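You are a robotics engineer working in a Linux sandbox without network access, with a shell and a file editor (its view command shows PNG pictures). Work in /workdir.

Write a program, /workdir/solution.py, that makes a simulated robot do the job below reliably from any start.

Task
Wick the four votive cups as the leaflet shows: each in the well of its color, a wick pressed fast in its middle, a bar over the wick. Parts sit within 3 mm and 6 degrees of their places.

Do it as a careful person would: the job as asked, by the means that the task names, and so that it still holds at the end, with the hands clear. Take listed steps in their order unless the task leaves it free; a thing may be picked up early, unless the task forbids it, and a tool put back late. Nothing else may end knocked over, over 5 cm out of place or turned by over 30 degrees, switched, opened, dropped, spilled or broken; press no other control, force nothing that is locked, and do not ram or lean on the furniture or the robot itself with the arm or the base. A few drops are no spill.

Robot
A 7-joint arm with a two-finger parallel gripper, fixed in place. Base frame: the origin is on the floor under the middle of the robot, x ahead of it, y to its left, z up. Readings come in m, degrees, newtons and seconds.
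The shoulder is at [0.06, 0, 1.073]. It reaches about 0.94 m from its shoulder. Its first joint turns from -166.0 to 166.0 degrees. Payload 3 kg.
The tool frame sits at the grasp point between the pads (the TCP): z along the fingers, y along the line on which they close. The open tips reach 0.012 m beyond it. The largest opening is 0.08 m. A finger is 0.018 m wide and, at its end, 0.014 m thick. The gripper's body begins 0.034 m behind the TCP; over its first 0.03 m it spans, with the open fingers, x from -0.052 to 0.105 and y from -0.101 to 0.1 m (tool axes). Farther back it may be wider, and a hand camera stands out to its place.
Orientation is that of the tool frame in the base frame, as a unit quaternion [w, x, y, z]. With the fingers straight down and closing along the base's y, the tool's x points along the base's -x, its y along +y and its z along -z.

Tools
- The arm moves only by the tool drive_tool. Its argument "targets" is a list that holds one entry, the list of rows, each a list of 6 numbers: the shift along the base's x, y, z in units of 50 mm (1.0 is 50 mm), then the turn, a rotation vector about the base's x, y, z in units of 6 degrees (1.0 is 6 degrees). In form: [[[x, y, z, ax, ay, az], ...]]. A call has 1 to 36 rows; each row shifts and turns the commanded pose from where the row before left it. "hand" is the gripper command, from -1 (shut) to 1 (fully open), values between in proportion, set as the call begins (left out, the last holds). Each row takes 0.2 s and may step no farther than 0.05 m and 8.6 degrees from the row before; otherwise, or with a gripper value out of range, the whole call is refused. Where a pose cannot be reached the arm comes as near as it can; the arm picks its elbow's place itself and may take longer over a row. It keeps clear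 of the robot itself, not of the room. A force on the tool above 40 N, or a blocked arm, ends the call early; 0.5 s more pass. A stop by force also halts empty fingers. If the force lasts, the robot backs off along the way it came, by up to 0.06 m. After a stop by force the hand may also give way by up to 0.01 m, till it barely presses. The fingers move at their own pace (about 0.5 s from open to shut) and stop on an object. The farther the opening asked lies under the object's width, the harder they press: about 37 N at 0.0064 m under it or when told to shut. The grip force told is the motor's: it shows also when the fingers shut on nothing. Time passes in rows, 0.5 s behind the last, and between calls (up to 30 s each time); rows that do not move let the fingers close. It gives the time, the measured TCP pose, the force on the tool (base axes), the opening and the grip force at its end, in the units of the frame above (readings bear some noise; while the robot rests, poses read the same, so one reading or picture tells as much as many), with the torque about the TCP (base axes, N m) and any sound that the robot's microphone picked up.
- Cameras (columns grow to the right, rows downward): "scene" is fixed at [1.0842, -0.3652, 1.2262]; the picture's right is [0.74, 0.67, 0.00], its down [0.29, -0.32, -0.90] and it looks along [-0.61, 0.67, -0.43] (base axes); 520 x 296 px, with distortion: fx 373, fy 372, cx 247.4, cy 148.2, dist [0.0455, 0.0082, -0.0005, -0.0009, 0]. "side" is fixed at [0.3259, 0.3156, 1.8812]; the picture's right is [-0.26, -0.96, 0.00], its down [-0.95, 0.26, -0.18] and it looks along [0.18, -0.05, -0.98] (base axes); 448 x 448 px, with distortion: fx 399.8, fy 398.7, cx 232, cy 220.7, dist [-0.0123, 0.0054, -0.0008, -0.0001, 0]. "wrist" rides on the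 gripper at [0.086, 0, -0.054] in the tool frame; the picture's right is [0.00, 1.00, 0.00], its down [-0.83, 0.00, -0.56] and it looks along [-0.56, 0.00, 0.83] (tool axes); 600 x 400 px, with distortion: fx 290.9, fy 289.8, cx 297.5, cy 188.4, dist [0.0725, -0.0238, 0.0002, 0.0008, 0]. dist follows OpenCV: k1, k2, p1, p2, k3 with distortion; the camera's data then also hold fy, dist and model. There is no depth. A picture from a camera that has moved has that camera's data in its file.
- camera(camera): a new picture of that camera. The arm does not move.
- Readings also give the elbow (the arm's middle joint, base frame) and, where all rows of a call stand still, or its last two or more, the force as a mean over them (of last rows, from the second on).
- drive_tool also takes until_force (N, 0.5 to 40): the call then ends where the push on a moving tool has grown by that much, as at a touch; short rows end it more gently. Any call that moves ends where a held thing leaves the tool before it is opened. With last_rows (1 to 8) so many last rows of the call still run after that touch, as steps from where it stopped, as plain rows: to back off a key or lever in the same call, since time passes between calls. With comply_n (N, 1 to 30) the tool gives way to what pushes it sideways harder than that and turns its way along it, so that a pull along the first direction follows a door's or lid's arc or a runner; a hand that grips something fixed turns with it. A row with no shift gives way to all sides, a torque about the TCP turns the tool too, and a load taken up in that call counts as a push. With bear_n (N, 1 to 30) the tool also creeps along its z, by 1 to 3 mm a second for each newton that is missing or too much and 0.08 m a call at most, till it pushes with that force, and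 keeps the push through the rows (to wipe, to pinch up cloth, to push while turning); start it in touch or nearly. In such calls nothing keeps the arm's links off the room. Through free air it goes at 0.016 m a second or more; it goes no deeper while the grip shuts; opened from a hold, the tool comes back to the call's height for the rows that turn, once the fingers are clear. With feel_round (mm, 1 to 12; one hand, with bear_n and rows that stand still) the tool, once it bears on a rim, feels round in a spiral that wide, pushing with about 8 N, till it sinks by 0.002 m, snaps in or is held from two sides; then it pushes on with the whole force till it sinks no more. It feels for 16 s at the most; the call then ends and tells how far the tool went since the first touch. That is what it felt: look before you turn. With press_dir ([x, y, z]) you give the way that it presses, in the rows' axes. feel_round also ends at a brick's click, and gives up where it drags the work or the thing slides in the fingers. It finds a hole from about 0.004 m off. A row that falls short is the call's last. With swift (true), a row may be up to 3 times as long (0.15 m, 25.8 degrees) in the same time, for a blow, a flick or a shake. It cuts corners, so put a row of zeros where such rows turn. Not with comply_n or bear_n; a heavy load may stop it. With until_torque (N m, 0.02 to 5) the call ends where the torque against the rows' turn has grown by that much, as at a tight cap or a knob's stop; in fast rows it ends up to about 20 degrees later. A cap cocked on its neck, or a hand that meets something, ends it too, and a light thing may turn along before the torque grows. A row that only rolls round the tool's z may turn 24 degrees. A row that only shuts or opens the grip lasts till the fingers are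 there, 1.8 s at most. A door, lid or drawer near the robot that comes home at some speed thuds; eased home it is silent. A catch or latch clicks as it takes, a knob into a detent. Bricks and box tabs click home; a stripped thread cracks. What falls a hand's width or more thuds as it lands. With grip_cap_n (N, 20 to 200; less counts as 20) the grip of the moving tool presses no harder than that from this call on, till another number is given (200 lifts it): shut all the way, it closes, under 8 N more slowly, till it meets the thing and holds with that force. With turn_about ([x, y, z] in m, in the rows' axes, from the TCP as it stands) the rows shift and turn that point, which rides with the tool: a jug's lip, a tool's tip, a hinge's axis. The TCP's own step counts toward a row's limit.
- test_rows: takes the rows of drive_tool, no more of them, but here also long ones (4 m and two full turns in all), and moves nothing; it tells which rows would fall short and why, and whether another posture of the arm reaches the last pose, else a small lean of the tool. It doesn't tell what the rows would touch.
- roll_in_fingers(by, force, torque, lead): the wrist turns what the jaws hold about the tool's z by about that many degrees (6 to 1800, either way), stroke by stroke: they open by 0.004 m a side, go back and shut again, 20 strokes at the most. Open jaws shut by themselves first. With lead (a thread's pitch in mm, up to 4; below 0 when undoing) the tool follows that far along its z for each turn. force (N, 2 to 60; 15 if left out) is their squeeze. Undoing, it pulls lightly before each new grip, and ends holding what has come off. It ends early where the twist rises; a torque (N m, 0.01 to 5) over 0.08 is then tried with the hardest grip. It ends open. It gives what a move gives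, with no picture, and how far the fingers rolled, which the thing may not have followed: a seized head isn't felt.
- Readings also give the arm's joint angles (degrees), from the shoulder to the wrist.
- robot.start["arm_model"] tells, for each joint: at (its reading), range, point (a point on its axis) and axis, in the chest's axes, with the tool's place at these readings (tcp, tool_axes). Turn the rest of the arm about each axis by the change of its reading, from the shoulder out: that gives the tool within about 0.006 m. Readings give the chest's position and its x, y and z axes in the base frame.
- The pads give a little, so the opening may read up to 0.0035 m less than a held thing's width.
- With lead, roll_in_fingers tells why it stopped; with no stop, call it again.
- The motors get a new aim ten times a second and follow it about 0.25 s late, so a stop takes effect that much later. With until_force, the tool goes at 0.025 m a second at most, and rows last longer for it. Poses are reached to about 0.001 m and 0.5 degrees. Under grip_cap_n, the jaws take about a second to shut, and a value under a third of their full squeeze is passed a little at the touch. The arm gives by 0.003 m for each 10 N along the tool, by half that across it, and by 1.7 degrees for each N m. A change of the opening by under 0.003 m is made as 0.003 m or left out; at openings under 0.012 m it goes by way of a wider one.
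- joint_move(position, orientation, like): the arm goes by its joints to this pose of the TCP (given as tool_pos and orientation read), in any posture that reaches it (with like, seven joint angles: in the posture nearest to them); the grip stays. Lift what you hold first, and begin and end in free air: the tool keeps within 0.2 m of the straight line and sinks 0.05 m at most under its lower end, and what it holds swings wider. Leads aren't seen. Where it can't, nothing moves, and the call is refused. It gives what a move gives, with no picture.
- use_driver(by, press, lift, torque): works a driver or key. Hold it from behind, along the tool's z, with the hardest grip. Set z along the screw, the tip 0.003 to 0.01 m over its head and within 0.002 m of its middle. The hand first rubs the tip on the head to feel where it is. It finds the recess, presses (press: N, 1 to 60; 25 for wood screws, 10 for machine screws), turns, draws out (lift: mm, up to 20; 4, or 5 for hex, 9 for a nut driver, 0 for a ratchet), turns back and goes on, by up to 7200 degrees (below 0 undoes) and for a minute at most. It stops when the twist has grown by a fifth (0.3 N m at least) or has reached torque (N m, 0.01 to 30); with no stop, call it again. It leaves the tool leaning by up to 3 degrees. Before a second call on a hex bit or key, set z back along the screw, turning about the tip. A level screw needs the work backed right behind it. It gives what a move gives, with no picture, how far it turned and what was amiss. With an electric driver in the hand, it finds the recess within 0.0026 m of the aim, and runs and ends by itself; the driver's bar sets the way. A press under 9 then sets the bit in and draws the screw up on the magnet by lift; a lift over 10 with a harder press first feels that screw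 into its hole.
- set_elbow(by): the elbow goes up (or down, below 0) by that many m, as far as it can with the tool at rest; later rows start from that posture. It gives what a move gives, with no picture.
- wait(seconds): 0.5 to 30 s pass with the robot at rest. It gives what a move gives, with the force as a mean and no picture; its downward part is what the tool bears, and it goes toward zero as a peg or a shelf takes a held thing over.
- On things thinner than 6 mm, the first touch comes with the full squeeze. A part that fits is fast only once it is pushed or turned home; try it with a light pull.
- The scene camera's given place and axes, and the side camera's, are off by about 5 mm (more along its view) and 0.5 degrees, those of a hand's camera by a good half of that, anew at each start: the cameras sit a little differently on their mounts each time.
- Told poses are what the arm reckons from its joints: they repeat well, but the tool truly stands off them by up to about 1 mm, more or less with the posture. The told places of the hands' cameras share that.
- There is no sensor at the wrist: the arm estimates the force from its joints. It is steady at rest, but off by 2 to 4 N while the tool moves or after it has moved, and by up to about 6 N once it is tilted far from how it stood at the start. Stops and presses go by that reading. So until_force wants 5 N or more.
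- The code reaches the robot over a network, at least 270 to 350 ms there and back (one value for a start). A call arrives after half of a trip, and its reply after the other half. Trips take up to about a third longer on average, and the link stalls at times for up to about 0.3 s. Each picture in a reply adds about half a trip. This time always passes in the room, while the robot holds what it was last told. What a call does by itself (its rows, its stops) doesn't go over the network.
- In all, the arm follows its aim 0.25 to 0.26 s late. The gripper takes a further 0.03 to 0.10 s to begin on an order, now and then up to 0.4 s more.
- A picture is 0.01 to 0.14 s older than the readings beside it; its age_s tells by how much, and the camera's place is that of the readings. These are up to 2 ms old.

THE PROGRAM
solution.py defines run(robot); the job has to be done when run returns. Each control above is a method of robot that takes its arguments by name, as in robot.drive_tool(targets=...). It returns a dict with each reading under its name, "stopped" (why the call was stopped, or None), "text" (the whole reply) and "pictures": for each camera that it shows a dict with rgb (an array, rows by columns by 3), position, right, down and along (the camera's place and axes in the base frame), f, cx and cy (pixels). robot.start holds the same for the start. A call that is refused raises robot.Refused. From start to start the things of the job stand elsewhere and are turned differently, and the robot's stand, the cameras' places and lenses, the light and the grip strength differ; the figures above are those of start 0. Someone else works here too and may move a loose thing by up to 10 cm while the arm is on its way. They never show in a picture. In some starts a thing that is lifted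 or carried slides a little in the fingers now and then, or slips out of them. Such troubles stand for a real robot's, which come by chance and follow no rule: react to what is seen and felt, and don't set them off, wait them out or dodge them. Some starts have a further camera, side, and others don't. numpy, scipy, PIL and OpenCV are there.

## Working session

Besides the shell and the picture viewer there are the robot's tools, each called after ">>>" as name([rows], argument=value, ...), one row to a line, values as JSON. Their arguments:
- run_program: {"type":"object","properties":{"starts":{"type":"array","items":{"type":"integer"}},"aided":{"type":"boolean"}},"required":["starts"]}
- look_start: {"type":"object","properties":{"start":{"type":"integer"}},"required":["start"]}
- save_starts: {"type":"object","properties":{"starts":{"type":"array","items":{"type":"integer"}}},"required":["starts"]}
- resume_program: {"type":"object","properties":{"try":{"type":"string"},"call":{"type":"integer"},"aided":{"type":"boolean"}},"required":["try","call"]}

Start 0 reads:
time_s: 0.0
tool_pos: [0.4491, 0.0906, 1.0162]
orientation: [0.0, 0.0, 1.0, 0.0]
force: [0.0, 0.0, 0.0]
moment: [0.0, 0.0, 0.0]
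opening: 0.08
grasp_force: 0.1
joint angles: [11.9, -21.8, 1.3, 150.1, 0.6, 51.6, 12.7]
elbow: [0.0201, -0.0071, 1.3969]
chest position: [0.0002, 0.0001, 1.073]
chest axes: [[1.0, 0.0, 0.0], [0.0, 1.0, 0.0], [0.0, 0.0, 1.0]]
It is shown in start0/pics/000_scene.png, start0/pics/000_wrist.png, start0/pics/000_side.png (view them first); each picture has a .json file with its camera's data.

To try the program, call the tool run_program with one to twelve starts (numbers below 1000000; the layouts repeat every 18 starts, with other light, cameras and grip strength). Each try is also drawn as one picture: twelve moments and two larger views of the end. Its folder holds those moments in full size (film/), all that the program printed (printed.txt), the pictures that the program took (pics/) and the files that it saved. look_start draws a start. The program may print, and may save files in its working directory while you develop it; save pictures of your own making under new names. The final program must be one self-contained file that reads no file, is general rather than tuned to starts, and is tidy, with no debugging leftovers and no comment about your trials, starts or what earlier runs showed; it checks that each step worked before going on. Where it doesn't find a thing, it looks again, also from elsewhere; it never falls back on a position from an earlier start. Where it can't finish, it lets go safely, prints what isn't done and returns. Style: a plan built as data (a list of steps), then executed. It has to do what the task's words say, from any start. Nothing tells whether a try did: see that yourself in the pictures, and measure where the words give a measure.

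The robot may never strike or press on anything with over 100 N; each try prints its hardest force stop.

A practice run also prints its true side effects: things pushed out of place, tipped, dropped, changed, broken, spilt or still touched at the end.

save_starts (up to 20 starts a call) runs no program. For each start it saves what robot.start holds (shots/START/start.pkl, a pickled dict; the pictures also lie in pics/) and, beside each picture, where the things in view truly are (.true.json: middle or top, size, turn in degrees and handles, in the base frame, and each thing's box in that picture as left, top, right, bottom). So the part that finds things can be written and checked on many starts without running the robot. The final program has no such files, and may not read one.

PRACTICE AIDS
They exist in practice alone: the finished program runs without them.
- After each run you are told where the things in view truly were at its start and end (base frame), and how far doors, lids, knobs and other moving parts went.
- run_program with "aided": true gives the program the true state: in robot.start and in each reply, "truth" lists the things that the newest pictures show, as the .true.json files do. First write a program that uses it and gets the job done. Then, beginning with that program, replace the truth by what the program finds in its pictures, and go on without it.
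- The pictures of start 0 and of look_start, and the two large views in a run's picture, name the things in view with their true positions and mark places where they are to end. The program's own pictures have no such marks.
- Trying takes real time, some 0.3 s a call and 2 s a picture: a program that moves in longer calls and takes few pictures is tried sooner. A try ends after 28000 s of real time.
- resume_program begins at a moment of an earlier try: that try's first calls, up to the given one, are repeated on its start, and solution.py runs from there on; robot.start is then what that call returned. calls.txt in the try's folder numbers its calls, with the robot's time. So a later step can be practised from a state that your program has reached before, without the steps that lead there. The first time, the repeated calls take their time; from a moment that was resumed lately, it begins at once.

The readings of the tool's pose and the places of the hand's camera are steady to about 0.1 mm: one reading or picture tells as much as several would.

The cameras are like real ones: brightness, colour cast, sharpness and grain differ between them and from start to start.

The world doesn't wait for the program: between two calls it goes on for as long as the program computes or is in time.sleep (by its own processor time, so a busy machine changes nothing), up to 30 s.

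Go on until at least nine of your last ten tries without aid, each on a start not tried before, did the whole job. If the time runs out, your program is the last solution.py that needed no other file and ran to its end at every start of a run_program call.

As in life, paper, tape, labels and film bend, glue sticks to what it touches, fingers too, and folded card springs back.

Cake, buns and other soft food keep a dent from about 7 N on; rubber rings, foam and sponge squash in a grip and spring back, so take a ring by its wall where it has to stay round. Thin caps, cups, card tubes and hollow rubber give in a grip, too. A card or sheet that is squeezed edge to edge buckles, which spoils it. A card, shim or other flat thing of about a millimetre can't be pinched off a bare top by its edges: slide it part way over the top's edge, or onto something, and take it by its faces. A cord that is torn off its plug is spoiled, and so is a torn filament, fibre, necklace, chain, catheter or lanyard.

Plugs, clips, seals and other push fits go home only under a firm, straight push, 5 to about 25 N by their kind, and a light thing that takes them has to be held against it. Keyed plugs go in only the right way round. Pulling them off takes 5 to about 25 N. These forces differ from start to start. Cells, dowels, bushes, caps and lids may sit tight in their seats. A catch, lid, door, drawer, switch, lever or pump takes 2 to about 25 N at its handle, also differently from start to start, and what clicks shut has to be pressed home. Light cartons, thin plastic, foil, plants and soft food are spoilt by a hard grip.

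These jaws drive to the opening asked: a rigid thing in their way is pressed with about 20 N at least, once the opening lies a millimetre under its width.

```bash
cd /workdir; ls -laR . | head -50; cat start0/pics/*.json; nproc; free -g; python3 -V
```

```text
.:
total 16
drwxr-xr-x  4 agent agent 4096 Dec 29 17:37 .
drwxr-xr-x 22 root  root  4096 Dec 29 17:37 ..
drwxr-xr-x  2 agent agent 4096 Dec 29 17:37 pics
drwxr-xr-x  3 agent agent 4096 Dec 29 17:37 start0

./pics:
total 8
drwxr-xr-x 2 agent agent 4096 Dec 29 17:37 .
drwxr-xr-x 4 agent agent 4096 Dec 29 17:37 ..

./start0:
total 12
drwxr-xr-x 3 agent agent 4096 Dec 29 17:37 .
drwxr-xr-x 4 agent agent 4096 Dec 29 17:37 ..
drwxr-xr-x 2 agent agent 4096 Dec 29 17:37 pics

./start0/pics:
total 952
drwxr-xr-x 2 agent agent   4096 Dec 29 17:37 .
drwxr-xr-x 3 agent agent   4096 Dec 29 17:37 ..
-rw-r--r-- 1 agent agent    277 Jan  1  1970 000_scene.json
-rw-r--r-- 1 agent agent 249774 Jan  1  1970 000_scene.png
-rw-r--r-- 1 agent agent    278 Jan  1  1970 000_side.json
-rw-r--r-- 1 agent agent 349291 Jan  1  1970 000_side.png
-rw-r--r-- 1 agent agent    271 Jan  1  1970 000_wrist.json
-rw-r--r-- 1 agent agent 350837 Jan  1  1970 000_wrist.png
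{"position": [1.0842, -0.3652, 1.2262], "right": [0.7388, 0.6739, 0.0], "down": [0.2897, -0.3176, -0.9029], "along": [-0.6084, 0.6671, -0.4299], "f": 373.0, "cx": 247.4, "cy": 148.2, "fy": 372.0, "dist": [0.0455, 0.0082, -0.0005, -0.0009, 0], "model": "radial", "age_s": 0.056}{"position": [0.3259, 0.3156, 1.8812], "right": [-0.2635, -0.9647, 0.0], "down": [-0.9485, 0.2591, -0.1821], "along": [0.1756, -0.048, -0.9833], "f": 399.8, "cx": 232.0, "cy": 220.7, "fy": 398.7, "dist": [-0.0123, 0.0054, -0.0008, -0.0001, 0], "model": "radial", "age_s": 0.025}{"position": [0.3626, 0.0905, 1.0698], "right": [0.0004, 1.0, -0.0007], "down": [0.8277, 0.0, 0.5612], "along": [0.5612, -0.0008, -0.8277], "f": 290.9, "cx": 297.5, "cy": 188.4, "fy": 289.8, "dist": [0.0725, -0.0238, 0.0002, 0.0008, 0], "model": "radial", "age_s": 0.054}2
               total        used        free      shared  buff/cache   available
Mem:               3           0           3           0           0           3
Swap:              0           0           0
Python 3.13.15
```

View /workdir/start0/pics/000_scene.png

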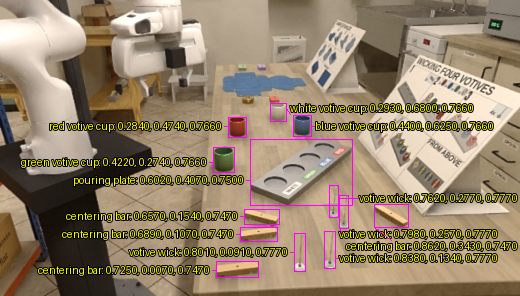

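View /workdir/start0/pics/000_wrist.png

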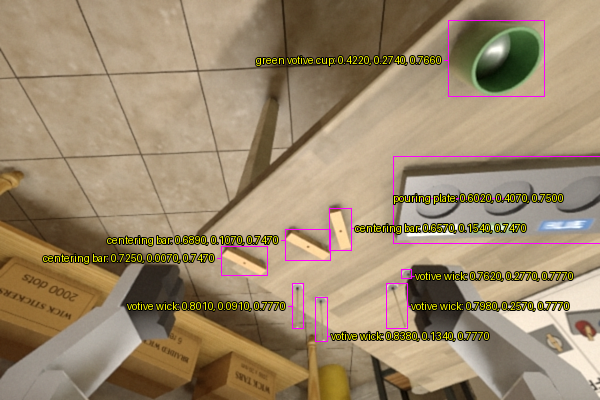

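View /workdir/start0/pics/000_side.png

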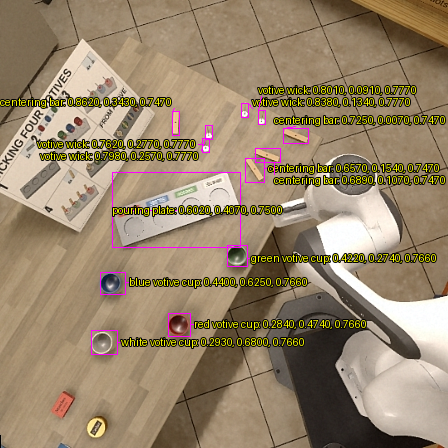

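>>> save_starts(starts=[0,1,2,3,4,5,6,7,8,9,10,11,12,13,14,15,16,17])

```text
shots/0: start.pkl, pics/000_scene.true.json, pics/000_wrist.true.json, pics/000_side.true.json
shots/1: start.pkl, pics/000_scene.true.json, pics/000_wrist.true.json, pics/000_side.true.json
shots/2: start.pkl, pics/000_scene.true.json, pics/000_wrist.true.json, pics/000_side.true.json
shots/3: start.pkl, pics/000_scene.true.json, pics/000_wrist.true.json, pics/000_side.true.json
shots/4: start.pkl, pics/000_scene.true.json, pics/000_wrist.true.json, pics/000_side.true.json
shots/5: start.pkl, pics/000_scene.true.json, pics/000_wrist.true.json, pics/000_side.true.json
shots/6: start.pkl, pics/000_scene.true.json, pics/000_wrist.true.json, pics/000_side.true.json
shots/7: start.pkl, pics/000_scene.true.json, pics/000_wrist.true.json, pics/000_side.true.json
shots/8: start.pkl, pics/000_scene.true.json, pics/000_wrist.true.json, pics/000_side.true.json
shots/9: start.pkl, pics/000_scene.true.json, pics/000_wrist.true.json, pics/000_side.true.json
shots/10: start.pkl, pics/000_scene.true.json, pics/000_wrist.true.json, pics/000_side.true.json
shots/11: start.pkl, pics/000_scene.true.json, pics/000_wrist.true.json, pics/000_side.true.json
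shots/12: start.pkl, pics/000_scene.true.json, pics/000_wrist.true.json, pics/000_side.true.json
shots/13: start.pkl, pics/000_scene.true.json, pics/000_wrist.true.json, pics/000_side.true.json
shots/14: start.pkl, pics/000_scene.true.json, pics/000_wrist.true.json, pics/000_side.true.json
shots/15: start.pkl, pics/000_scene.true.json, pics/000_wrist.true.json, pics/000_side.true.json
shots/16: start.pkl, pics/000_scene.true.json, pics/000_wrist.true.json, pics/000_side.true.json
shots/17: start.pkl, pics/000_scene.true.json, pics/000_wrist.true.json, pics/000_side.true.json
```

```bash
cd /workdir; ls -R shots/0; cat shots/0/pics/000_scene.true.json; echo; python3 -c "
import pickle
d=pickle.load(open('shots/0/start.pkl','rb'))
for k,v in d.items():
    if k!='pictures': print(k,':',v)
for k,v in d['pictures'].items():
    print(k,{a:(b if a!='rgb' else b.shape) for a,b in v.items()})
"; pip list 2>/dev/null
```

```text
shots/0:
pics
start.pkl

shots/0/pics:
000_scene.json
000_scene.png
000_scene.true.json
000_side.json
000_side.png
000_side.true.json
000_wrist.json
000_wrist.png
000_wrist.true.json
{"time_s": 0.0, "things": [{"name": "pouring plate", "centre": [0.602, 0.407, 0.75], "size": [0.35, 0.11, 0.02], "yaw": 94.0, "tilt": 0, "foot_top_z": [0.74, 0.76], "box": [250, 139, 352, 205]}, {"name": "white votive cup", "centre": [0.293, 0.68, 0.766], "size": [0.056, 0.056, 0.052], "yaw": 23.0, "tilt": 0, "foot_top_z": [0.74, 0.792], "box": [270, 103, 286, 121]}, {"name": "votive wick", "centre": [0.762, 0.277, 0.777], "size": [0.02, 0.02, 0.075], "yaw": -44.0, "tilt": 0, "foot_top_z": [0.74, 0.815], "box": [329, 185, 338, 217]}, {"name": "centering bar", "centre": [0.657, 0.154, 0.747], "size": [0.074, 0.016, 0.014], "yaw": 17.0, "tilt": 0, "foot_top_z": [0.74, 0.754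], "box": [244, 209, 279, 224]}, {"name": "green votive cup", "centre": [0.422, 0.274, 0.766], "size": [0.056, 0.056, 0.052], "yaw": -146.0, "tilt": 0, "foot_top_z": [0.74, 0.792], "box": [213, 147, 234, 172]}, {"name": "votive wick", "centre": [0.798, 0.257, 0.777], "size": [0.02, 0.02, 0.075], "yaw": -55.0, "tilt": 0, "foot_top_z": [0.74, 0.815], "box": [339, 195, 348, 228]}, {"name": "centering bar", "centre": [0.862, 0.343, 0.747], "size": [0.074, 0.016, 0.014], "yaw": 164.0, "tilt": 0, "foot_top_z": [0.74, 0.754], "box": [374, 204, 408, 227]}, {"name": "blue votive cup", "centre": [0.44, 0.625, 0.766], "size": [0.056, 0.056, 0.052], "yaw": -111.0, "tilt": 0, "foot_top_z": [0.74, 0.792], "box": [293, 115, 311, 136]}, {"name": "votive wick", "centre": [0.838, 0.134, 0.777], "size": [0.02, 0.02, 0.075], "yaw": -11.0, "tilt": 0, "foot_top_z": [0.74, 0.815], "box": [324, 231, 335, 268]}, {"name": "centering bar", "centre": [0.725, 0.007, 0.747], "size": [0.074, 0.016, 0.014], "yaw": 51.0, "tilt": 0, "foot_top_z": [0.74, 0.754], "box": [216, 261, 258, 277]}, {"name": "red votive cup", "centre": [0.284, 0.474, 0.766], "size": [0.056, 0.056, 0.052], "yaw": -29.0, "tilt": 0, "foot_top_z": [0.74, 0.792], "box": [228, 117, 246, 137]}, {"name": "votive wick", "centre": [0.801, 0.091, 0.777], "size": [0.02, 0.02, 0.075], "yaw": -57.0, "tilt": 0, "foot_top_z": [0.74, 0.815], "box": [294, 233, 305, 271]}, {"name": "centering bar", "centre": [0.689, 0.107, 0.747], "size": [0.074, 0.016, 0.014], "yaw": 54.0, "tilt": 0, "foot_top_z": [0.74, 0.754], "box": [240, 227, 277, 241]}]}
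stopped : None
text : time_s: 0.0
tool_pos: [0.4491, 0.0906, 1.0162]
orientation: [0.0, 0.0, 1.0, 0.0]
force: [0.0, 0.0, 0.0]
moment: [0.0, 0.0, 0.0]
opening: 0.08
grasp_force: 0.1
joint angles: [11.9, -21.8, 1.3, 150.1, 0.6, 51.6, 12.7]
elbow: [0.0201, -0.0071, 1.3969]
chest position: [0.0002, 0.0001, 1.073]
chest axes: [[1.0, 0.0, 0.0], [0.0, 1.0, 0.0], [0.0, 0.0, 1.0]]
time_s : 0.0
tool_pos : [0.4491, 0.0906, 1.0162]
orientation : [0.0, 0.0, 1.0, 0.0]
force : [0.0, 0.0, 0.0]
moment : [0.0, 0.0, 0.0]
opening : 0.08
grasp_force : 0.1
joint angles : [11.9, -21.8, 1.3, 150.1, 0.6, 51.6, 12.7]
elbow : [0.0201, -0.0071, 1.3969]
chest position : [0.0002, 0.0001, 1.073]
chest axes : [[1.0, 0.0, 0.0], [0.0, 1.0, 0.0], [0.0, 0.0, 1.0]]
arm_model : {'at': [11.86, -21.75, 1.26, 150.14, 0.59, 51.61, 12.66], 'range': [[-164.0, 164.0], [-99.0, 99.0], [-164.0, 164.0], [6.0, 174.0], [-164.0, 164.0], [-33.0, 179.0], [-209.0, 119.0]], 'point': [[0.06, 0.0, 0.0], [0.06, 0.0, 0.0], [-0.0546, -0.0241, 0.2935], [0.02, -0.0065, 0.3241], [0.3634, 0.0715, 0.1502], [0.3634, 0.0715, 0.1502], [0.4493, 0.0908, 0.0432]], 'axis': [[0.0, 0.0, 1.0], [-0.2055, 0.9787, 0.0], [-0.3627, -0.0761, 0.9288], [-0.2255, 0.9742, -0.0082], [0.7647, 0.1718, -0.621], [-0.2192, 0.9757, -0.0001], [0.0, -0.0001, -1.0]], 'slides': [False, False, False, False, False, False, False], 'tcp': [0.4493, 0.0908, -0.0568], 'tool_axes': [[-1.0, -0.0001, 0.0], [-0.0001, 1.0, -0.0001], [0.0, -0.0001, -1.0]]}
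scene {'position': array([ 1.0842, -0.3652,  1.2262]), 'right': array([0.7388, 0.6739, 0.    ]), 'down': array([ 0.2897, -0.3176, -0.9029]), 'along': array([-0.6084,  0.6671, -0.4299]), 'f': 373.0, 'cx': 247.4, 'cy': 148.2, 'fy': 372.0, 'dist': array([ 0.0455,  0.0082, -0.0005, -0.0009,  0.    ]), 'model': 'radial', 'age_s': 0.056, 'rgb': (296, 520, 3)}
wrist {'position': array([0.3626, 0.0905, 1.0698]), 'right': array([ 4.e-04,  1.e+00, -7.e-04]), 'down': array([0.8277, 0.    , 0.5612]), 'along': array([ 5.612e-01, -8.000e-04, -8.277e-01]), 'f': 290.9, 'cx': 297.5, 'cy': 188.4, 'fy': 289.8, 'dist': array([ 0.0725, -0.0238,  0.0002,  0.0008,  0.    ]), 'model': 'radial', 'age_s': 0.054, 'rgb': (400, 600, 3)}
side {'position': array([0.3259, 0.3156, 1.8812]), 'right': array([-0.2635, -0.9647,  0.    ]), 'down': array([-0.9485,  0.2591, -0.1821]), 'along': array([ 0.1756, -0.048 , -0.9833]), 'f': 399.8, 'cx': 232.0, 'cy': 220.7, 'fy': 398.7, 'dist': array([-0.0123,  0.0054, -0.0008, -0.0001,  0.    ]), 'model': 'radial', 'age_s': 0.025, 'rgb': (448, 448, 3)}
```

```bash
cd /workdir; mkdir -p dev; cat > dev/mont.py <<'E'
import pickle,sys,numpy as np,cv2,json
from PIL import Image
for cam,cols,sc in (('scene',3,1),('wrist',3,0.9),('side',4,1)):
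    ims=[]
    for s in range(18):
        d=pickle.load(open(f'shots/{s}/start.pkl','rb'))
        if cam in d['pictures']:
            im=d['pictures'][cam]['rgb'].copy()
            im=cv2.resize(im,None,fx=sc,fy=sc,interpolation=cv2.INTER_AREA)
            cv2.putText(im,str(s),(5,25),0,0.9,(255,255,0),2)
            ims.append(im)
    print(cam,set(i.shape for i in ims))
    while len(ims)%cols: ims.append(ims[0]*0)
    M=np.vstack([np.hstack(ims[i:i+cols]) for i in range(0,len(ims),cols)])
    Image.fromarray(M).save(f'dev/m_{cam}.png')
for s in range(18):
    d=pickle.load(open(f'shots/{s}/start.pkl','rb'))
    th={}
    for cam in d['pictures']:
        for t in json.load(open(f'shots/{s}/pics/000_{cam}.true.json'))['things']:
            th[(t['name'],tuple(t['centre']))]=t
    print(s,d['tool_pos'],d['orientation'],d['chest position'],d['joint angles'],list(d['pictures']), d['pictures']['scene']['position'])
    for k in sorted(th):
        t=th[k]; print('   ',t['name'],t['centre'],t['size'],t['yaw'],'r=%.2f'%np.hypot(t['centre'][0]-0.06,t['centre'][1])) if s<5 else None
E
python3 dev/mont.py
```

```text
scene {(296, 520, 3)}
wrist {(360, 540, 3)}
side {(448, 448, 3)}
0 [0.4491, 0.0906, 1.0162] [0.0, 0.0, 1.0, 0.0] [0.0002, 0.0001, 1.073] [11.9, -21.8, 1.3, 150.1, 0.6, 51.6, 12.7] ['scene', 'wrist', 'side'] [ 1.0842 -0.3652  1.2262]
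    blue votive cup [0.44, 0.625, 0.766] [0.056, 0.056, 0.052] -111.0 r=0.73
    centering bar [0.657, 0.154, 0.747] [0.074, 0.016, 0.014] 17.0 r=0.62
    centering bar [0.689, 0.107, 0.747] [0.074, 0.016, 0.014] 54.0 r=0.64
    centering bar [0.725, 0.007, 0.747] [0.074, 0.016, 0.014] 51.0 r=0.67
    centering bar [0.862, 0.343, 0.747] [0.074, 0.016, 0.014] 164.0 r=0.87
    green votive cup [0.422, 0.274, 0.766] [0.056, 0.056, 0.052] -146.0 r=0.45
    pouring plate [0.602, 0.407, 0.75] [0.35, 0.11, 0.02] 94.0 r=0.68
    red votive cup [0.284, 0.474, 0.766] [0.056, 0.056, 0.052] -29.0 r=0.52
    votive wick [0.762, 0.277, 0.777] [0.02, 0.02, 0.075] -44.0 r=0.75
    votive wick [0.798, 0.257, 0.777] [0.02, 0.02, 0.075] -55.0 r=0.78
    votive wick [0.801, 0.091, 0.777] [0.02, 0.02, 0.075] -57.0 r=0.75
    votive wick [0.838, 0.134, 0.777] [0.02, 0.02, 0.075] -11.0 r=0.79
    white votive cup [0.293, 0.68, 0.766] [0.056, 0.056, 0.052] 23.0 r=0.72
1 [0.3898, 0.2016, 1.0743] [0.0, 0.001, 1.0, 0.0] [0.0, -0.0001, 1.0728] [28.6, -28.6, 2.6, 146.8, 1.5, 61.8, 30.3] ['scene', 'wrist', 'side'] [-0.6262  0.6074  1.2558]
    blue votive cup [-0.039, 0.611, 0.766] [0.056, 0.056, 0.052] -92.0 r=0.62
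    centering bar [0.425, 0.089, 0.747] [0.074, 0.016, 0.014] 67.0 r=0.38
    centering bar [0.446, 0.202, 0.747] [0.074, 0.016, 0.014] 10.0 r=0.44
    centering bar [0.453, 0.48, 0.747] [0.074, 0.016, 0.014] -45.0 r=0.62
    centering bar [0.722, 0.366, 0.747] [0.074, 0.016, 0.014] 42.0 r=0.76
    green votive cup [0.154, 0.803, 0.766] [0.056, 0.056, 0.052] -5.0 r=0.81
    pouring plate [0.224, 0.479, 0.75] [0.35, 0.11, 0.02] -130.0 r=0.51
    red votive cup [0.072, 0.534, 0.766] [0.056, 0.056, 0.052] -33.0 r=0.53
    votive wick [0.518, 0.182, 0.777] [0.02, 0.02, 0.075] -34.0 r=0.49
    votive wick [0.578, 0.399, 0.777] [0.02, 0.02, 0.075] -22.0 r=0.65
    votive wick [0.593, 0.172, 0.777] [0.02, 0.02, 0.075] -70.0 r=0.56
    votive wick [0.625, 0.368, 0.777] [0.02, 0.02, 0.075] -28.0 r=0.67
    white votive cup [0.128, 0.672, 0.766] [0.056, 0.056, 0.052] -86.0 r=0.68
2 [0.0636, 0.5253, 1.0256] [0.0, 0.0, 1.0, 0.0] [-0.0, -0.0002, 1.0729] [87.0, -0.9, 2.6, 126.7, 0.1, 54.2, 89.5] ['scene', 'wrist', 'side'] [ 0.5767 -0.3283  1.2135]
    blue votive cup [0.028, 0.644, 0.766] [0.056, 0.056, 0.052] 163.0 r=0.64
    centering bar [0.407, 0.47, 0.747] [0.074, 0.016, 0.014] 150.0 r=0.58
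    centering bar [0.518, 0.128, 0.747] [0.074, 0.016, 0.014] 28.0 r=0.48
    centering bar [0.617, 0.508, 0.747] [0.074, 0.016, 0.014] -142.0 r=0.75
    centering bar [0.67, 0.463, 0.747] [0.074, 0.016, 0.014] -103.0 r=0.77
    green votive cup [0.11, 0.576, 0.766] [0.056, 0.056, 0.052] 19.0 r=0.58
    pouring plate [0.31, 0.586, 0.75] [0.35, 0.11, 0.02] -139.0 r=0.64
    red votive cup [0.109, 0.736, 0.766] [0.056, 0.056, 0.052] 79.0 r=0.74
    votive wick [0.48, 0.448, 0.777] [0.02, 0.02, 0.075] 171.0 r=0.61
    votive wick [0.541, 0.441, 0.777] [0.02, 0.02, 0.075] 87.0 r=0.65
    votive wick [0.693, 0.29, 0.777] [0.02, 0.02, 0.075] -7.0 r=0.70
    votive wick [0.721, 0.342, 0.777] [0.02, 0.02, 0.075] -60.0 r=0.74
    white votive cup [0.185, 0.658, 0.766] [0.056, 0.056, 0.052] -85.0 r=0.67
3 [0.3887, 0.4022, 0.9815] [0.0, 0.0, 1.0, -0.001] [-0.0001, 0.0001, 1.0729] [50.4, 1.8, 0.4, 130.6, -0.1, 47.7, 50.9] ['scene', 'wrist', 'side'] [-0.4535  0.3847  1.2206]
    blue votive cup [0.228, 0.752, 0.766] [0.056, 0.056, 0.052] -94.0 r=0.77
    centering bar [0.429, 0.342, 0.747] [0.074, 0.016, 0.014] -171.0 r=0.50
    centering bar [0.66, 0.198, 0.747] [0.074, 0.016, 0.014] -142.0 r=0.63
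    centering bar [0.666, 0.337, 0.747] [0.074, 0.016, 0.014] -168.0 r=0.69
    centering bar [0.793, 0.305, 0.747] [0.074, 0.016, 0.014] 82.0 r=0.79
    green votive cup [0.254, 0.508, 0.766] [0.056, 0.056, 0.052] -152.0 r=0.54
    leaflet [0.609, 0.74, 0.873] [0.42, 0.193, 0.265] -43.0 r=0.92
    pouring plate [0.444, 0.598, 0.75] [0.35, 0.11, 0.02] 124.0 r=0.71
    red votive cup [0.356, 0.409, 0.766] [0.056, 0.056, 0.052] -79.0 r=0.50
    votive wick [0.569, 0.375, 0.777] [0.02, 0.02, 0.075] 154.0 r=0.63
    votive wick [0.694, 0.447, 0.777] [0.02, 0.02, 0.075] -36.0 r=0.78
    votive wick [0.741, 0.241, 0.777] [0.02, 0.02, 0.075] -167.0 r=0.72
    votive wick [0.815, 0.212, 0.777] [0.02, 0.02, 0.075] -158.0 r=0.78
    white votive cup [0.101, 0.637, 0.766] [0.056, 0.056, 0.052] -91.0 r=0.64
4 [0.0772, 0.491, 1.0074] [0.001, 0.0, 1.0, 0.0] [0.0, 0.0, 1.0729] [74.0, -5.2, 13.9, 134.5, 1.5, 50.5, 86.9] ['scene', 'wrist', 'side'] [0.9648 0.175  1.13  ]
    blue votive cup [-0.056, 0.419, 0.766] [0.056, 0.056, 0.052] 61.0 r=0.43
    centering bar [0.361, 0.532, 0.747] [0.074, 0.016, 0.014] 109.0 r=0.61
    centering bar [0.389, 0.724, 0.747] [0.074, 0.016, 0.014] 25.0 r=0.80
    centering bar [0.433, 0.412, 0.747] [0.074, 0.016, 0.014] 128.0 r=0.56
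    centering bar [0.543, 0.405, 0.747] [0.074, 0.016, 0.014] 93.0 r=0.63
    green votive cup [0.261, 0.593, 0.766] [0.056, 0.056, 0.052] -113.0 r=0.63
    pouring plate [0.012, 0.654, 0.75] [0.35, 0.11, 0.02] 1.0 r=0.66
    red votive cup [0.1, 0.507, 0.766] [0.056, 0.056, 0.052] -19.0 r=0.51
    votive wick [0.274, 0.728, 0.777] [0.02, 0.02, 0.075] 17.0 r=0.76
    votive wick [0.299, 0.528, 0.777] [0.02, 0.02, 0.075] -14.0 r=0.58
    votive wick [0.439, 0.579, 0.777] [0.02, 0.02, 0.075] 26.0 r=0.69
    votive wick [0.534, 0.517, 0.777] [0.02, 0.02, 0.075] 75.0 r=0.70
    white votive cup [-0.153, 0.51, 0.766] [0.056, 0.056, 0.052] 112.0 r=0.55
5 [0.376, 0.4148, 0.9933] [0.0, 0.001, 1.0, -0.001] [0.0, -0.0, 1.073] [52.2, 1.0, 0.4, 129.6, 0.0, 49.5, 52.8] ['scene', 'wrist', 'side'] [1.3178 0.2504 1.2767]
6 [0.4393, 0.2681, 1.0503] [0.0, 0.0, 1.0, 0.0] [-0.0002, -0.0002, 1.0729] [34.4, -12.8, 0.8, 136.1, 0.2, 56.7, 35.1] ['scene', 'wrist', 'side'] [-0.6149  0.1161  1.0508]
7 [0.5207, 0.0241, 1.0602] [0.0, 0.0, 1.0, 0.0] [0.0001, 0.0002, 1.0731] [2.0, -14.0, 0.9, 135.9, 0.3, 58.2, 2.7] ['scene', 'wrist', 'side'] [ 0.9673 -0.3451  1.1665]
8 [-0.0509, 0.4057, 1.0631] [0.0, 0.0, 1.0, 0.0] [-0.0, -0.0002, 1.0729] [73.2, -24.9, 30.1, 142.1, 14.1, 60.5, 93.9] ['scene', 'wrist', 'side'] [0.7284 0.0361 1.285 ]
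9 [0.1242, 0.4994, 1.0683] [0.0, 0.0, 1.0, 0.0] [0.0, 0.0002, 1.0729] [75.7, -7.3, 6.7, 127.4, 1.0, 59.8, 81.9] ['scene', 'wrist', 'side'] [-0.598   0.6544  1.056 ]
10 [0.4954, -0.1024, 1.0499] [0.0, 0.0, 1.0, 0.0] [0.0002, 0.0, 1.0728] [2.1, -16.3, -14.7, 139.1, -4.9, 56.8, -9.4] ['scene', 'wrist', 'side'] [-0.4239  0.6995  1.1746]
11 [0.3857, 0.2501, 1.0526] [0.001, -0.001, 1.0, -0.002] [0.0001, -0.0001, 1.073] [37.1, -22.6, 0.5, 145.1, 0.0, 57.6, 37.4] ['scene', 'wrist', 'side'] [-0.7172  0.0901  1.1299]
12 [0.1509, 0.3416, 1.002] [0.0, 0.0, 1.0, 0.0] [0.0, 0.0001, 1.073] [73.6, -29.5, 1.5, 158.9, 1.0, 50.6, 74.4] ['scene', 'wrist', 'side'] [-0.6924  0.1137  1.1502]
13 [0.2351, 0.3513, 0.9823] [0.0, 0.0, 1.0, 0.0] [0.0001, -0.0001, 1.0729] [62.4, -19.5, 1.2, 153.8, 0.5, 45.7, 63.1] ['scene', 'wrist', 'side'] [ 0.4699 -0.8193  1.2939]
14 [0.4786, 0.0796, 1.0486] [0.0, 0.0, 1.0, 0.0] [0.0002, -0.0002, 1.073] [10.3, -19.5, 0.5, 143.0, 0.2, 56.5, 10.6] ['scene', 'wrist', 'side'] [1.2019 0.2851 1.0591]
15 [0.4625, 0.3042, 1.0141] [0.001, 0.002, 1.0, 0.003] [0.0, 0.0, 1.0731] [36.8, -3.5, 0.3, 131.7, 0.2, 51.6, 37.0] ['scene', 'wrist', 'side'] [1.0749 0.1605 1.0827]
16 [0.0892, 0.4773, 1.015] [0.0, 0.0, 1.0, 0.0] [-0.0, -0.0001, 1.0728] [72.4, -8.1, 13.9, 136.5, 2.5, 51.4, 84.7] ['scene', 'wrist', 'side'] [0.8014 0.0434 1.1591]
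17 [0.4119, 0.1562, 1.0225] [0.0, 0.0, 1.0, 0.0] [-0.0, 0.0, 1.0731] [23.4, -25.1, 0.5, 152.1, 0.3, 53.1, 23.7] ['scene', 'wrist', 'side'] [-0.7018  0.326   1.1247]
```

View /workdir/dev/m_scene.png

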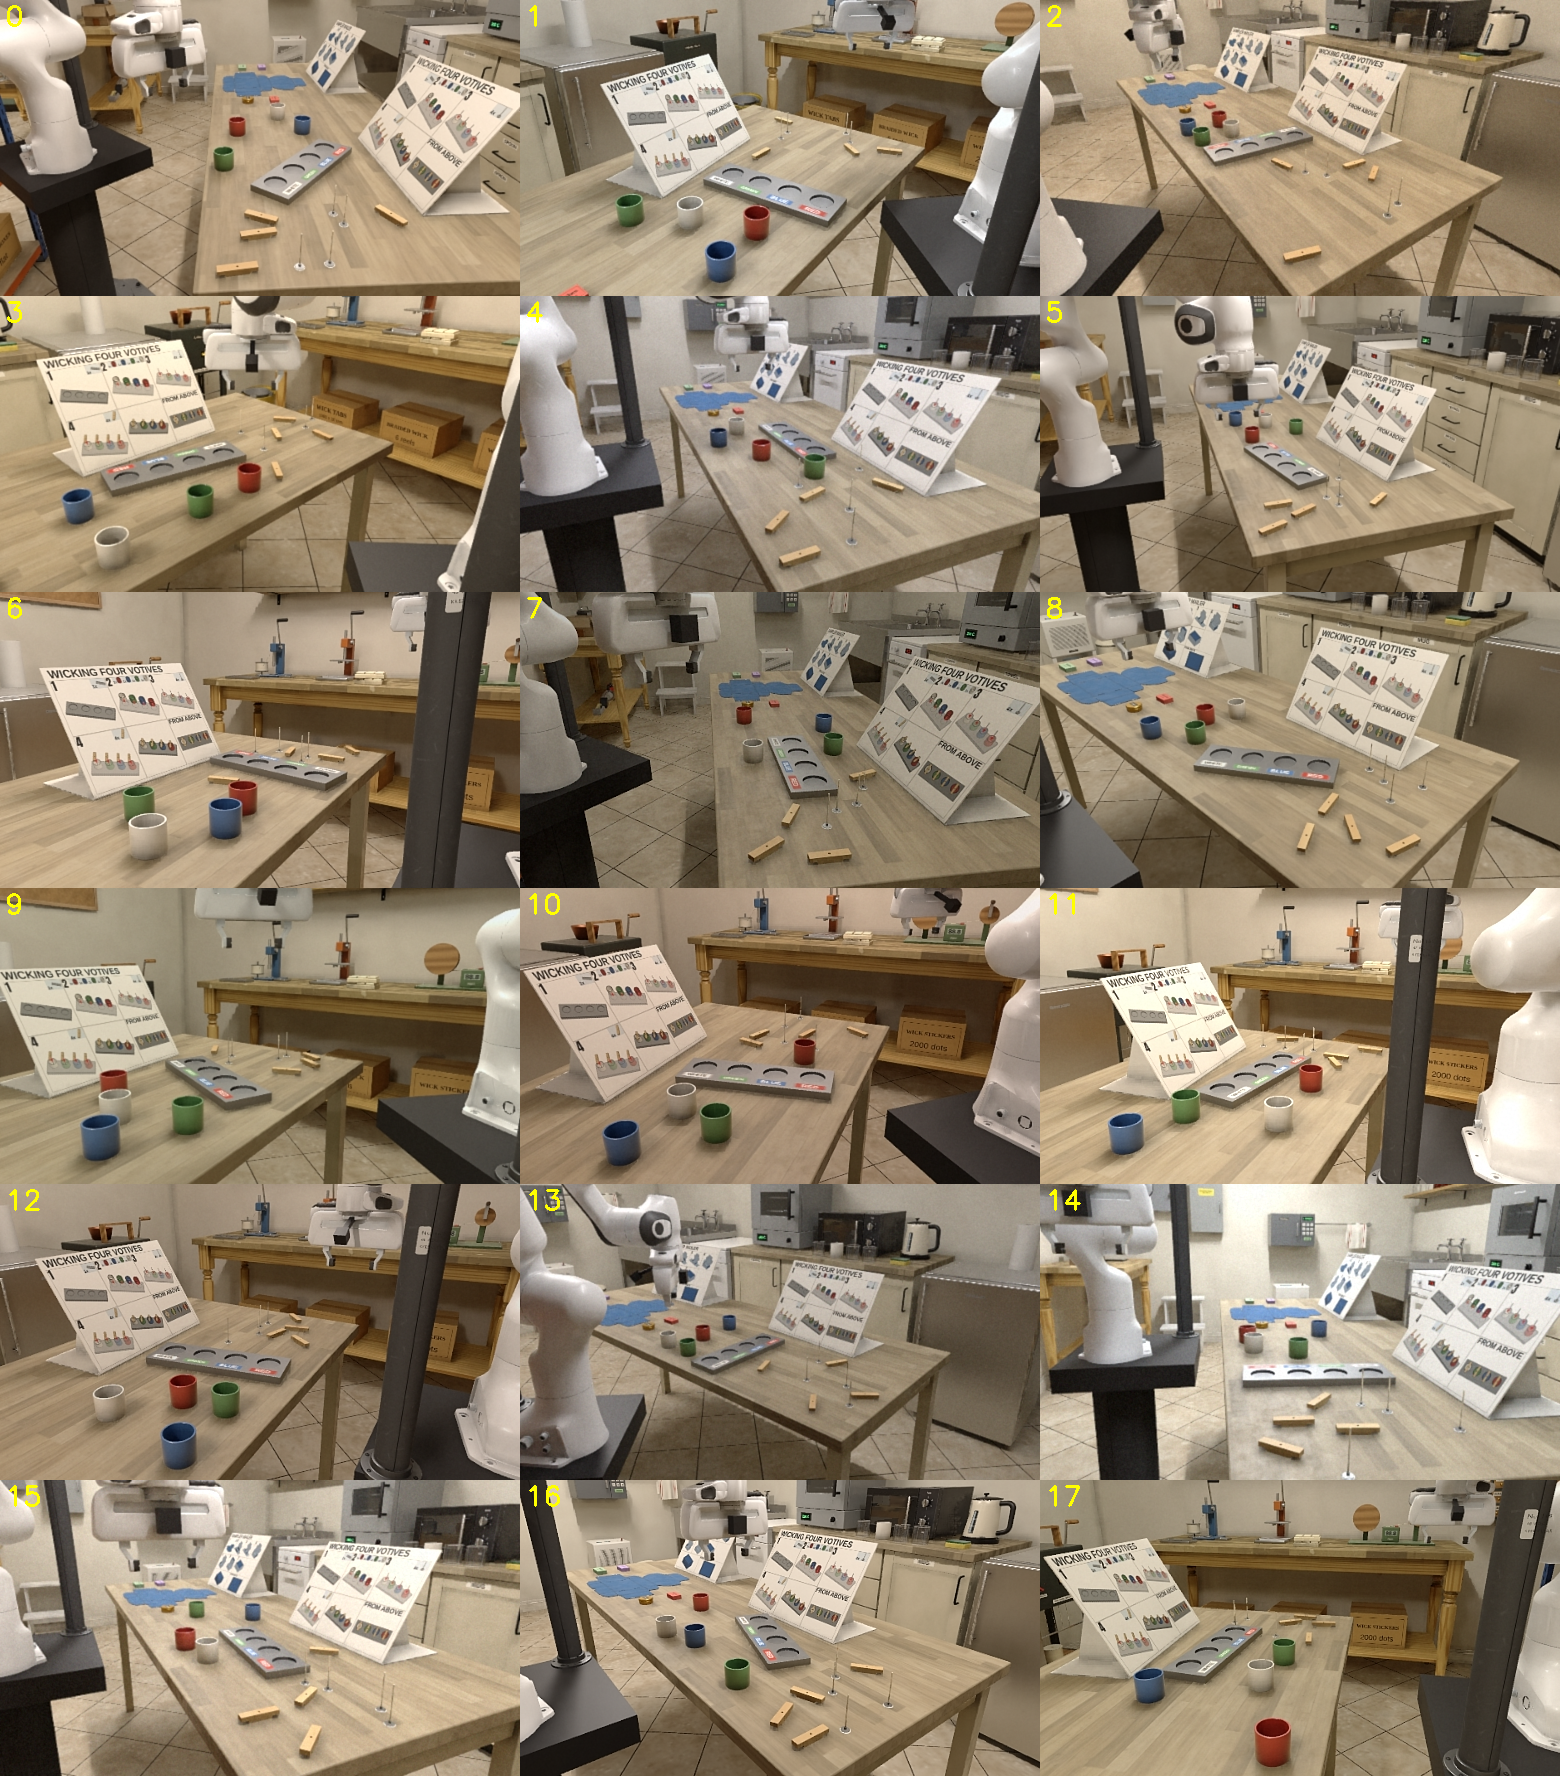

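View /workdir/dev/m_side.png

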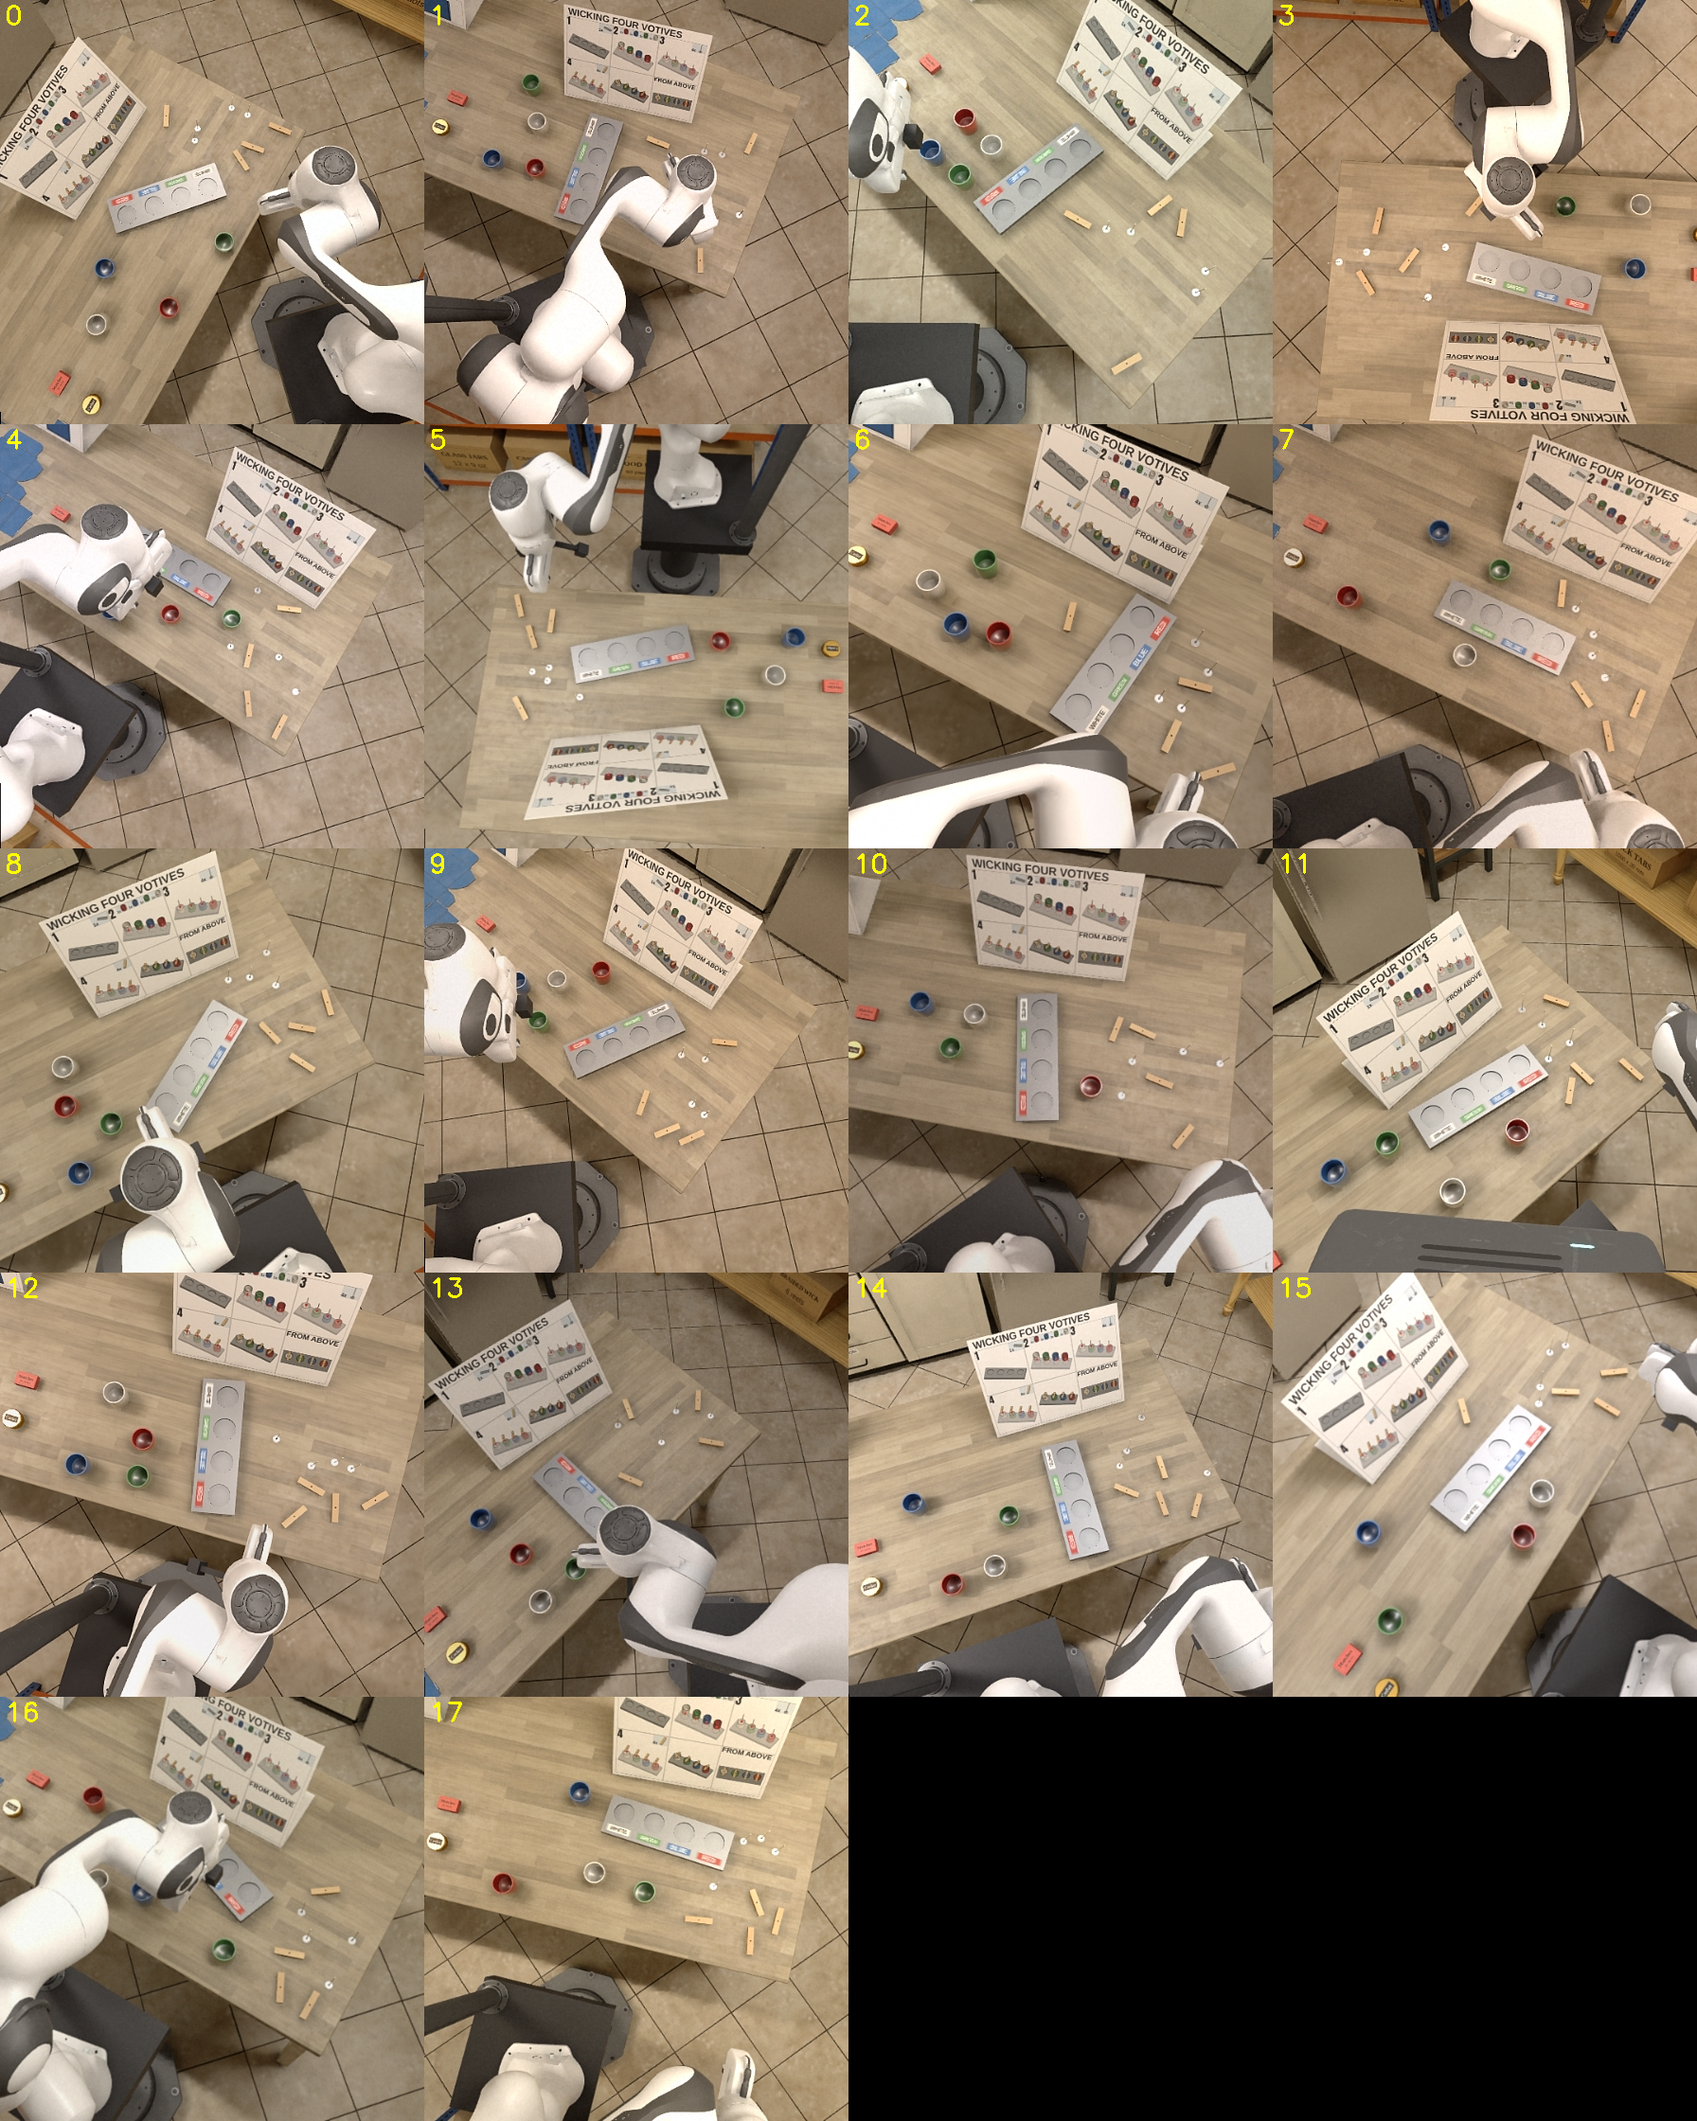

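>>> look_start(start=3)

```text
time_s: 0.0
tool_pos: [0.3887, 0.4022, 0.9815]
orientation: [0.0, 0.0, 1.0, -0.001]
force: [0.0, 0.0, 0.0]
moment: [0.0, 0.0, 0.0]
opening: 0.08
grasp_force: 0.1
joint angles: [50.4, 1.8, 0.4, 130.6, -0.1, 47.7, 50.9]
elbow: [0.118, 0.0711, 1.386]
chest position: [-0.0001, 0.0001, 1.0729]
chest axes: [[1.0, 0.0, 0.0], [0.0, 1.0, 0.0], [0.0, 0.0, 1.0]]
pictures: runs/002_start3/pics/000_scene.png, runs/002_start3/pics/000_wrist.png, runs/002_start3/pics/000_side.png
```

```bash
cd /workdir; cat > dev/base.py <<'E'
import numpy as np, json, pickle
from scipy.spatial.transform import Rotation as Rot
from PIL import Image
def quat2R(q): return Rot.from_quat([q[1],q[2],q[3],q[0]]).as_matrix()
def down(yaw,tilt=0):
    # camera looks toward heading yaw; tilt>0 leans the fingers outward
    R0=np.diag([-1.,1,-1])
    return Rot.from_euler('z',yaw,degrees=True).as_matrix()@Rot.from_euler('y',-tilt,degrees=True).as_matrix()@R0
CAMP=np.array([0.086,0,-0.054]); CAMA=np.array([-0.5612,0,0.8277])
class A:
    def __init__(s,robot):
        s.r=robot; s.last=robot.start
        s.p=np.array(s.last['tool_pos']); s.R=quat2R(s.last['orientation'])
    def go(s,p,R=None,step=0.04,hold=1,**kw):
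        R=s.R if R is None else R
        d=np.array(p)-s.p; rv=Rot.from_matrix(R@s.R.T).as_rotvec(degrees=True)
        n=int(max(1,np.ceil(np.linalg.norm(d)/step),np.ceil(np.linalg.norm(rv)/8)))
        rows=[list(d/n/0.05)+list(rv/n/6)]*n+[[0]*6]*hold
        while rows:
            s.last=s.r.drive_tool(targets=[rows[:36]],**kw); rows=rows[36:]
        s.p=np.array(s.last['tool_pos']); s.R=quat2R(s.last['orientation'])
        l=s.last
        print('go',np.round(p,4),'->',l['tool_pos'],l['orientation'],'F',l['force'],'open',l['opening'],l['grasp_force'],'stop',l['stopped'],'t',l['time_s'],list(l.get('pictures',{})))
        return l
    def view(s,tgt,yaw,tilt,dist,**kw):
        R=down(yaw,tilt)
        c=np.array(tgt)-dist*R@CAMA
        s.go(c-R@CAMP,R,**kw)
        return s.r.camera(camera='wrist')
E
cat dev/base.py > solution.py; cat >> solution.py <<'E'
def run(robot):
    a=A(robot)
    print(json.dumps(robot.start['truth'])[:600])
    c=np.array([0.609,0.74,0.873]); u=np.array([np.cos(np.radians(-43)),np.sin(np.radians(-43)),0])
    l=a.view(c,47,25,0.32); print(l['text']); print(a.last['text']); print(a.last.keys())
    for du in (-0.13,0,0.13):
        for dz in (0.06,-0.04):
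            a.view(c+u*du+[0,0,dz]+np.array([0.68,0.73,0])*(dz*0.6-0.02),47,20,0.2)
    a.go([0.4,0.4,1.0],down(40))
    for t in ([0.254,0.508,0.77],[0.429,0.342,0.747],[0.569,0.375,0.777]):
        a.go([a.p[0],a.p[1],0.95])
        a.view(t,40,0,0.22)
        a.view(t,40,-30,0.18)
    a.go([a.p[0],a.p[1],0.95])
    a.view([0.444,0.598,0.76],34,-30,0.25)
E
```

```text
(no output)
```

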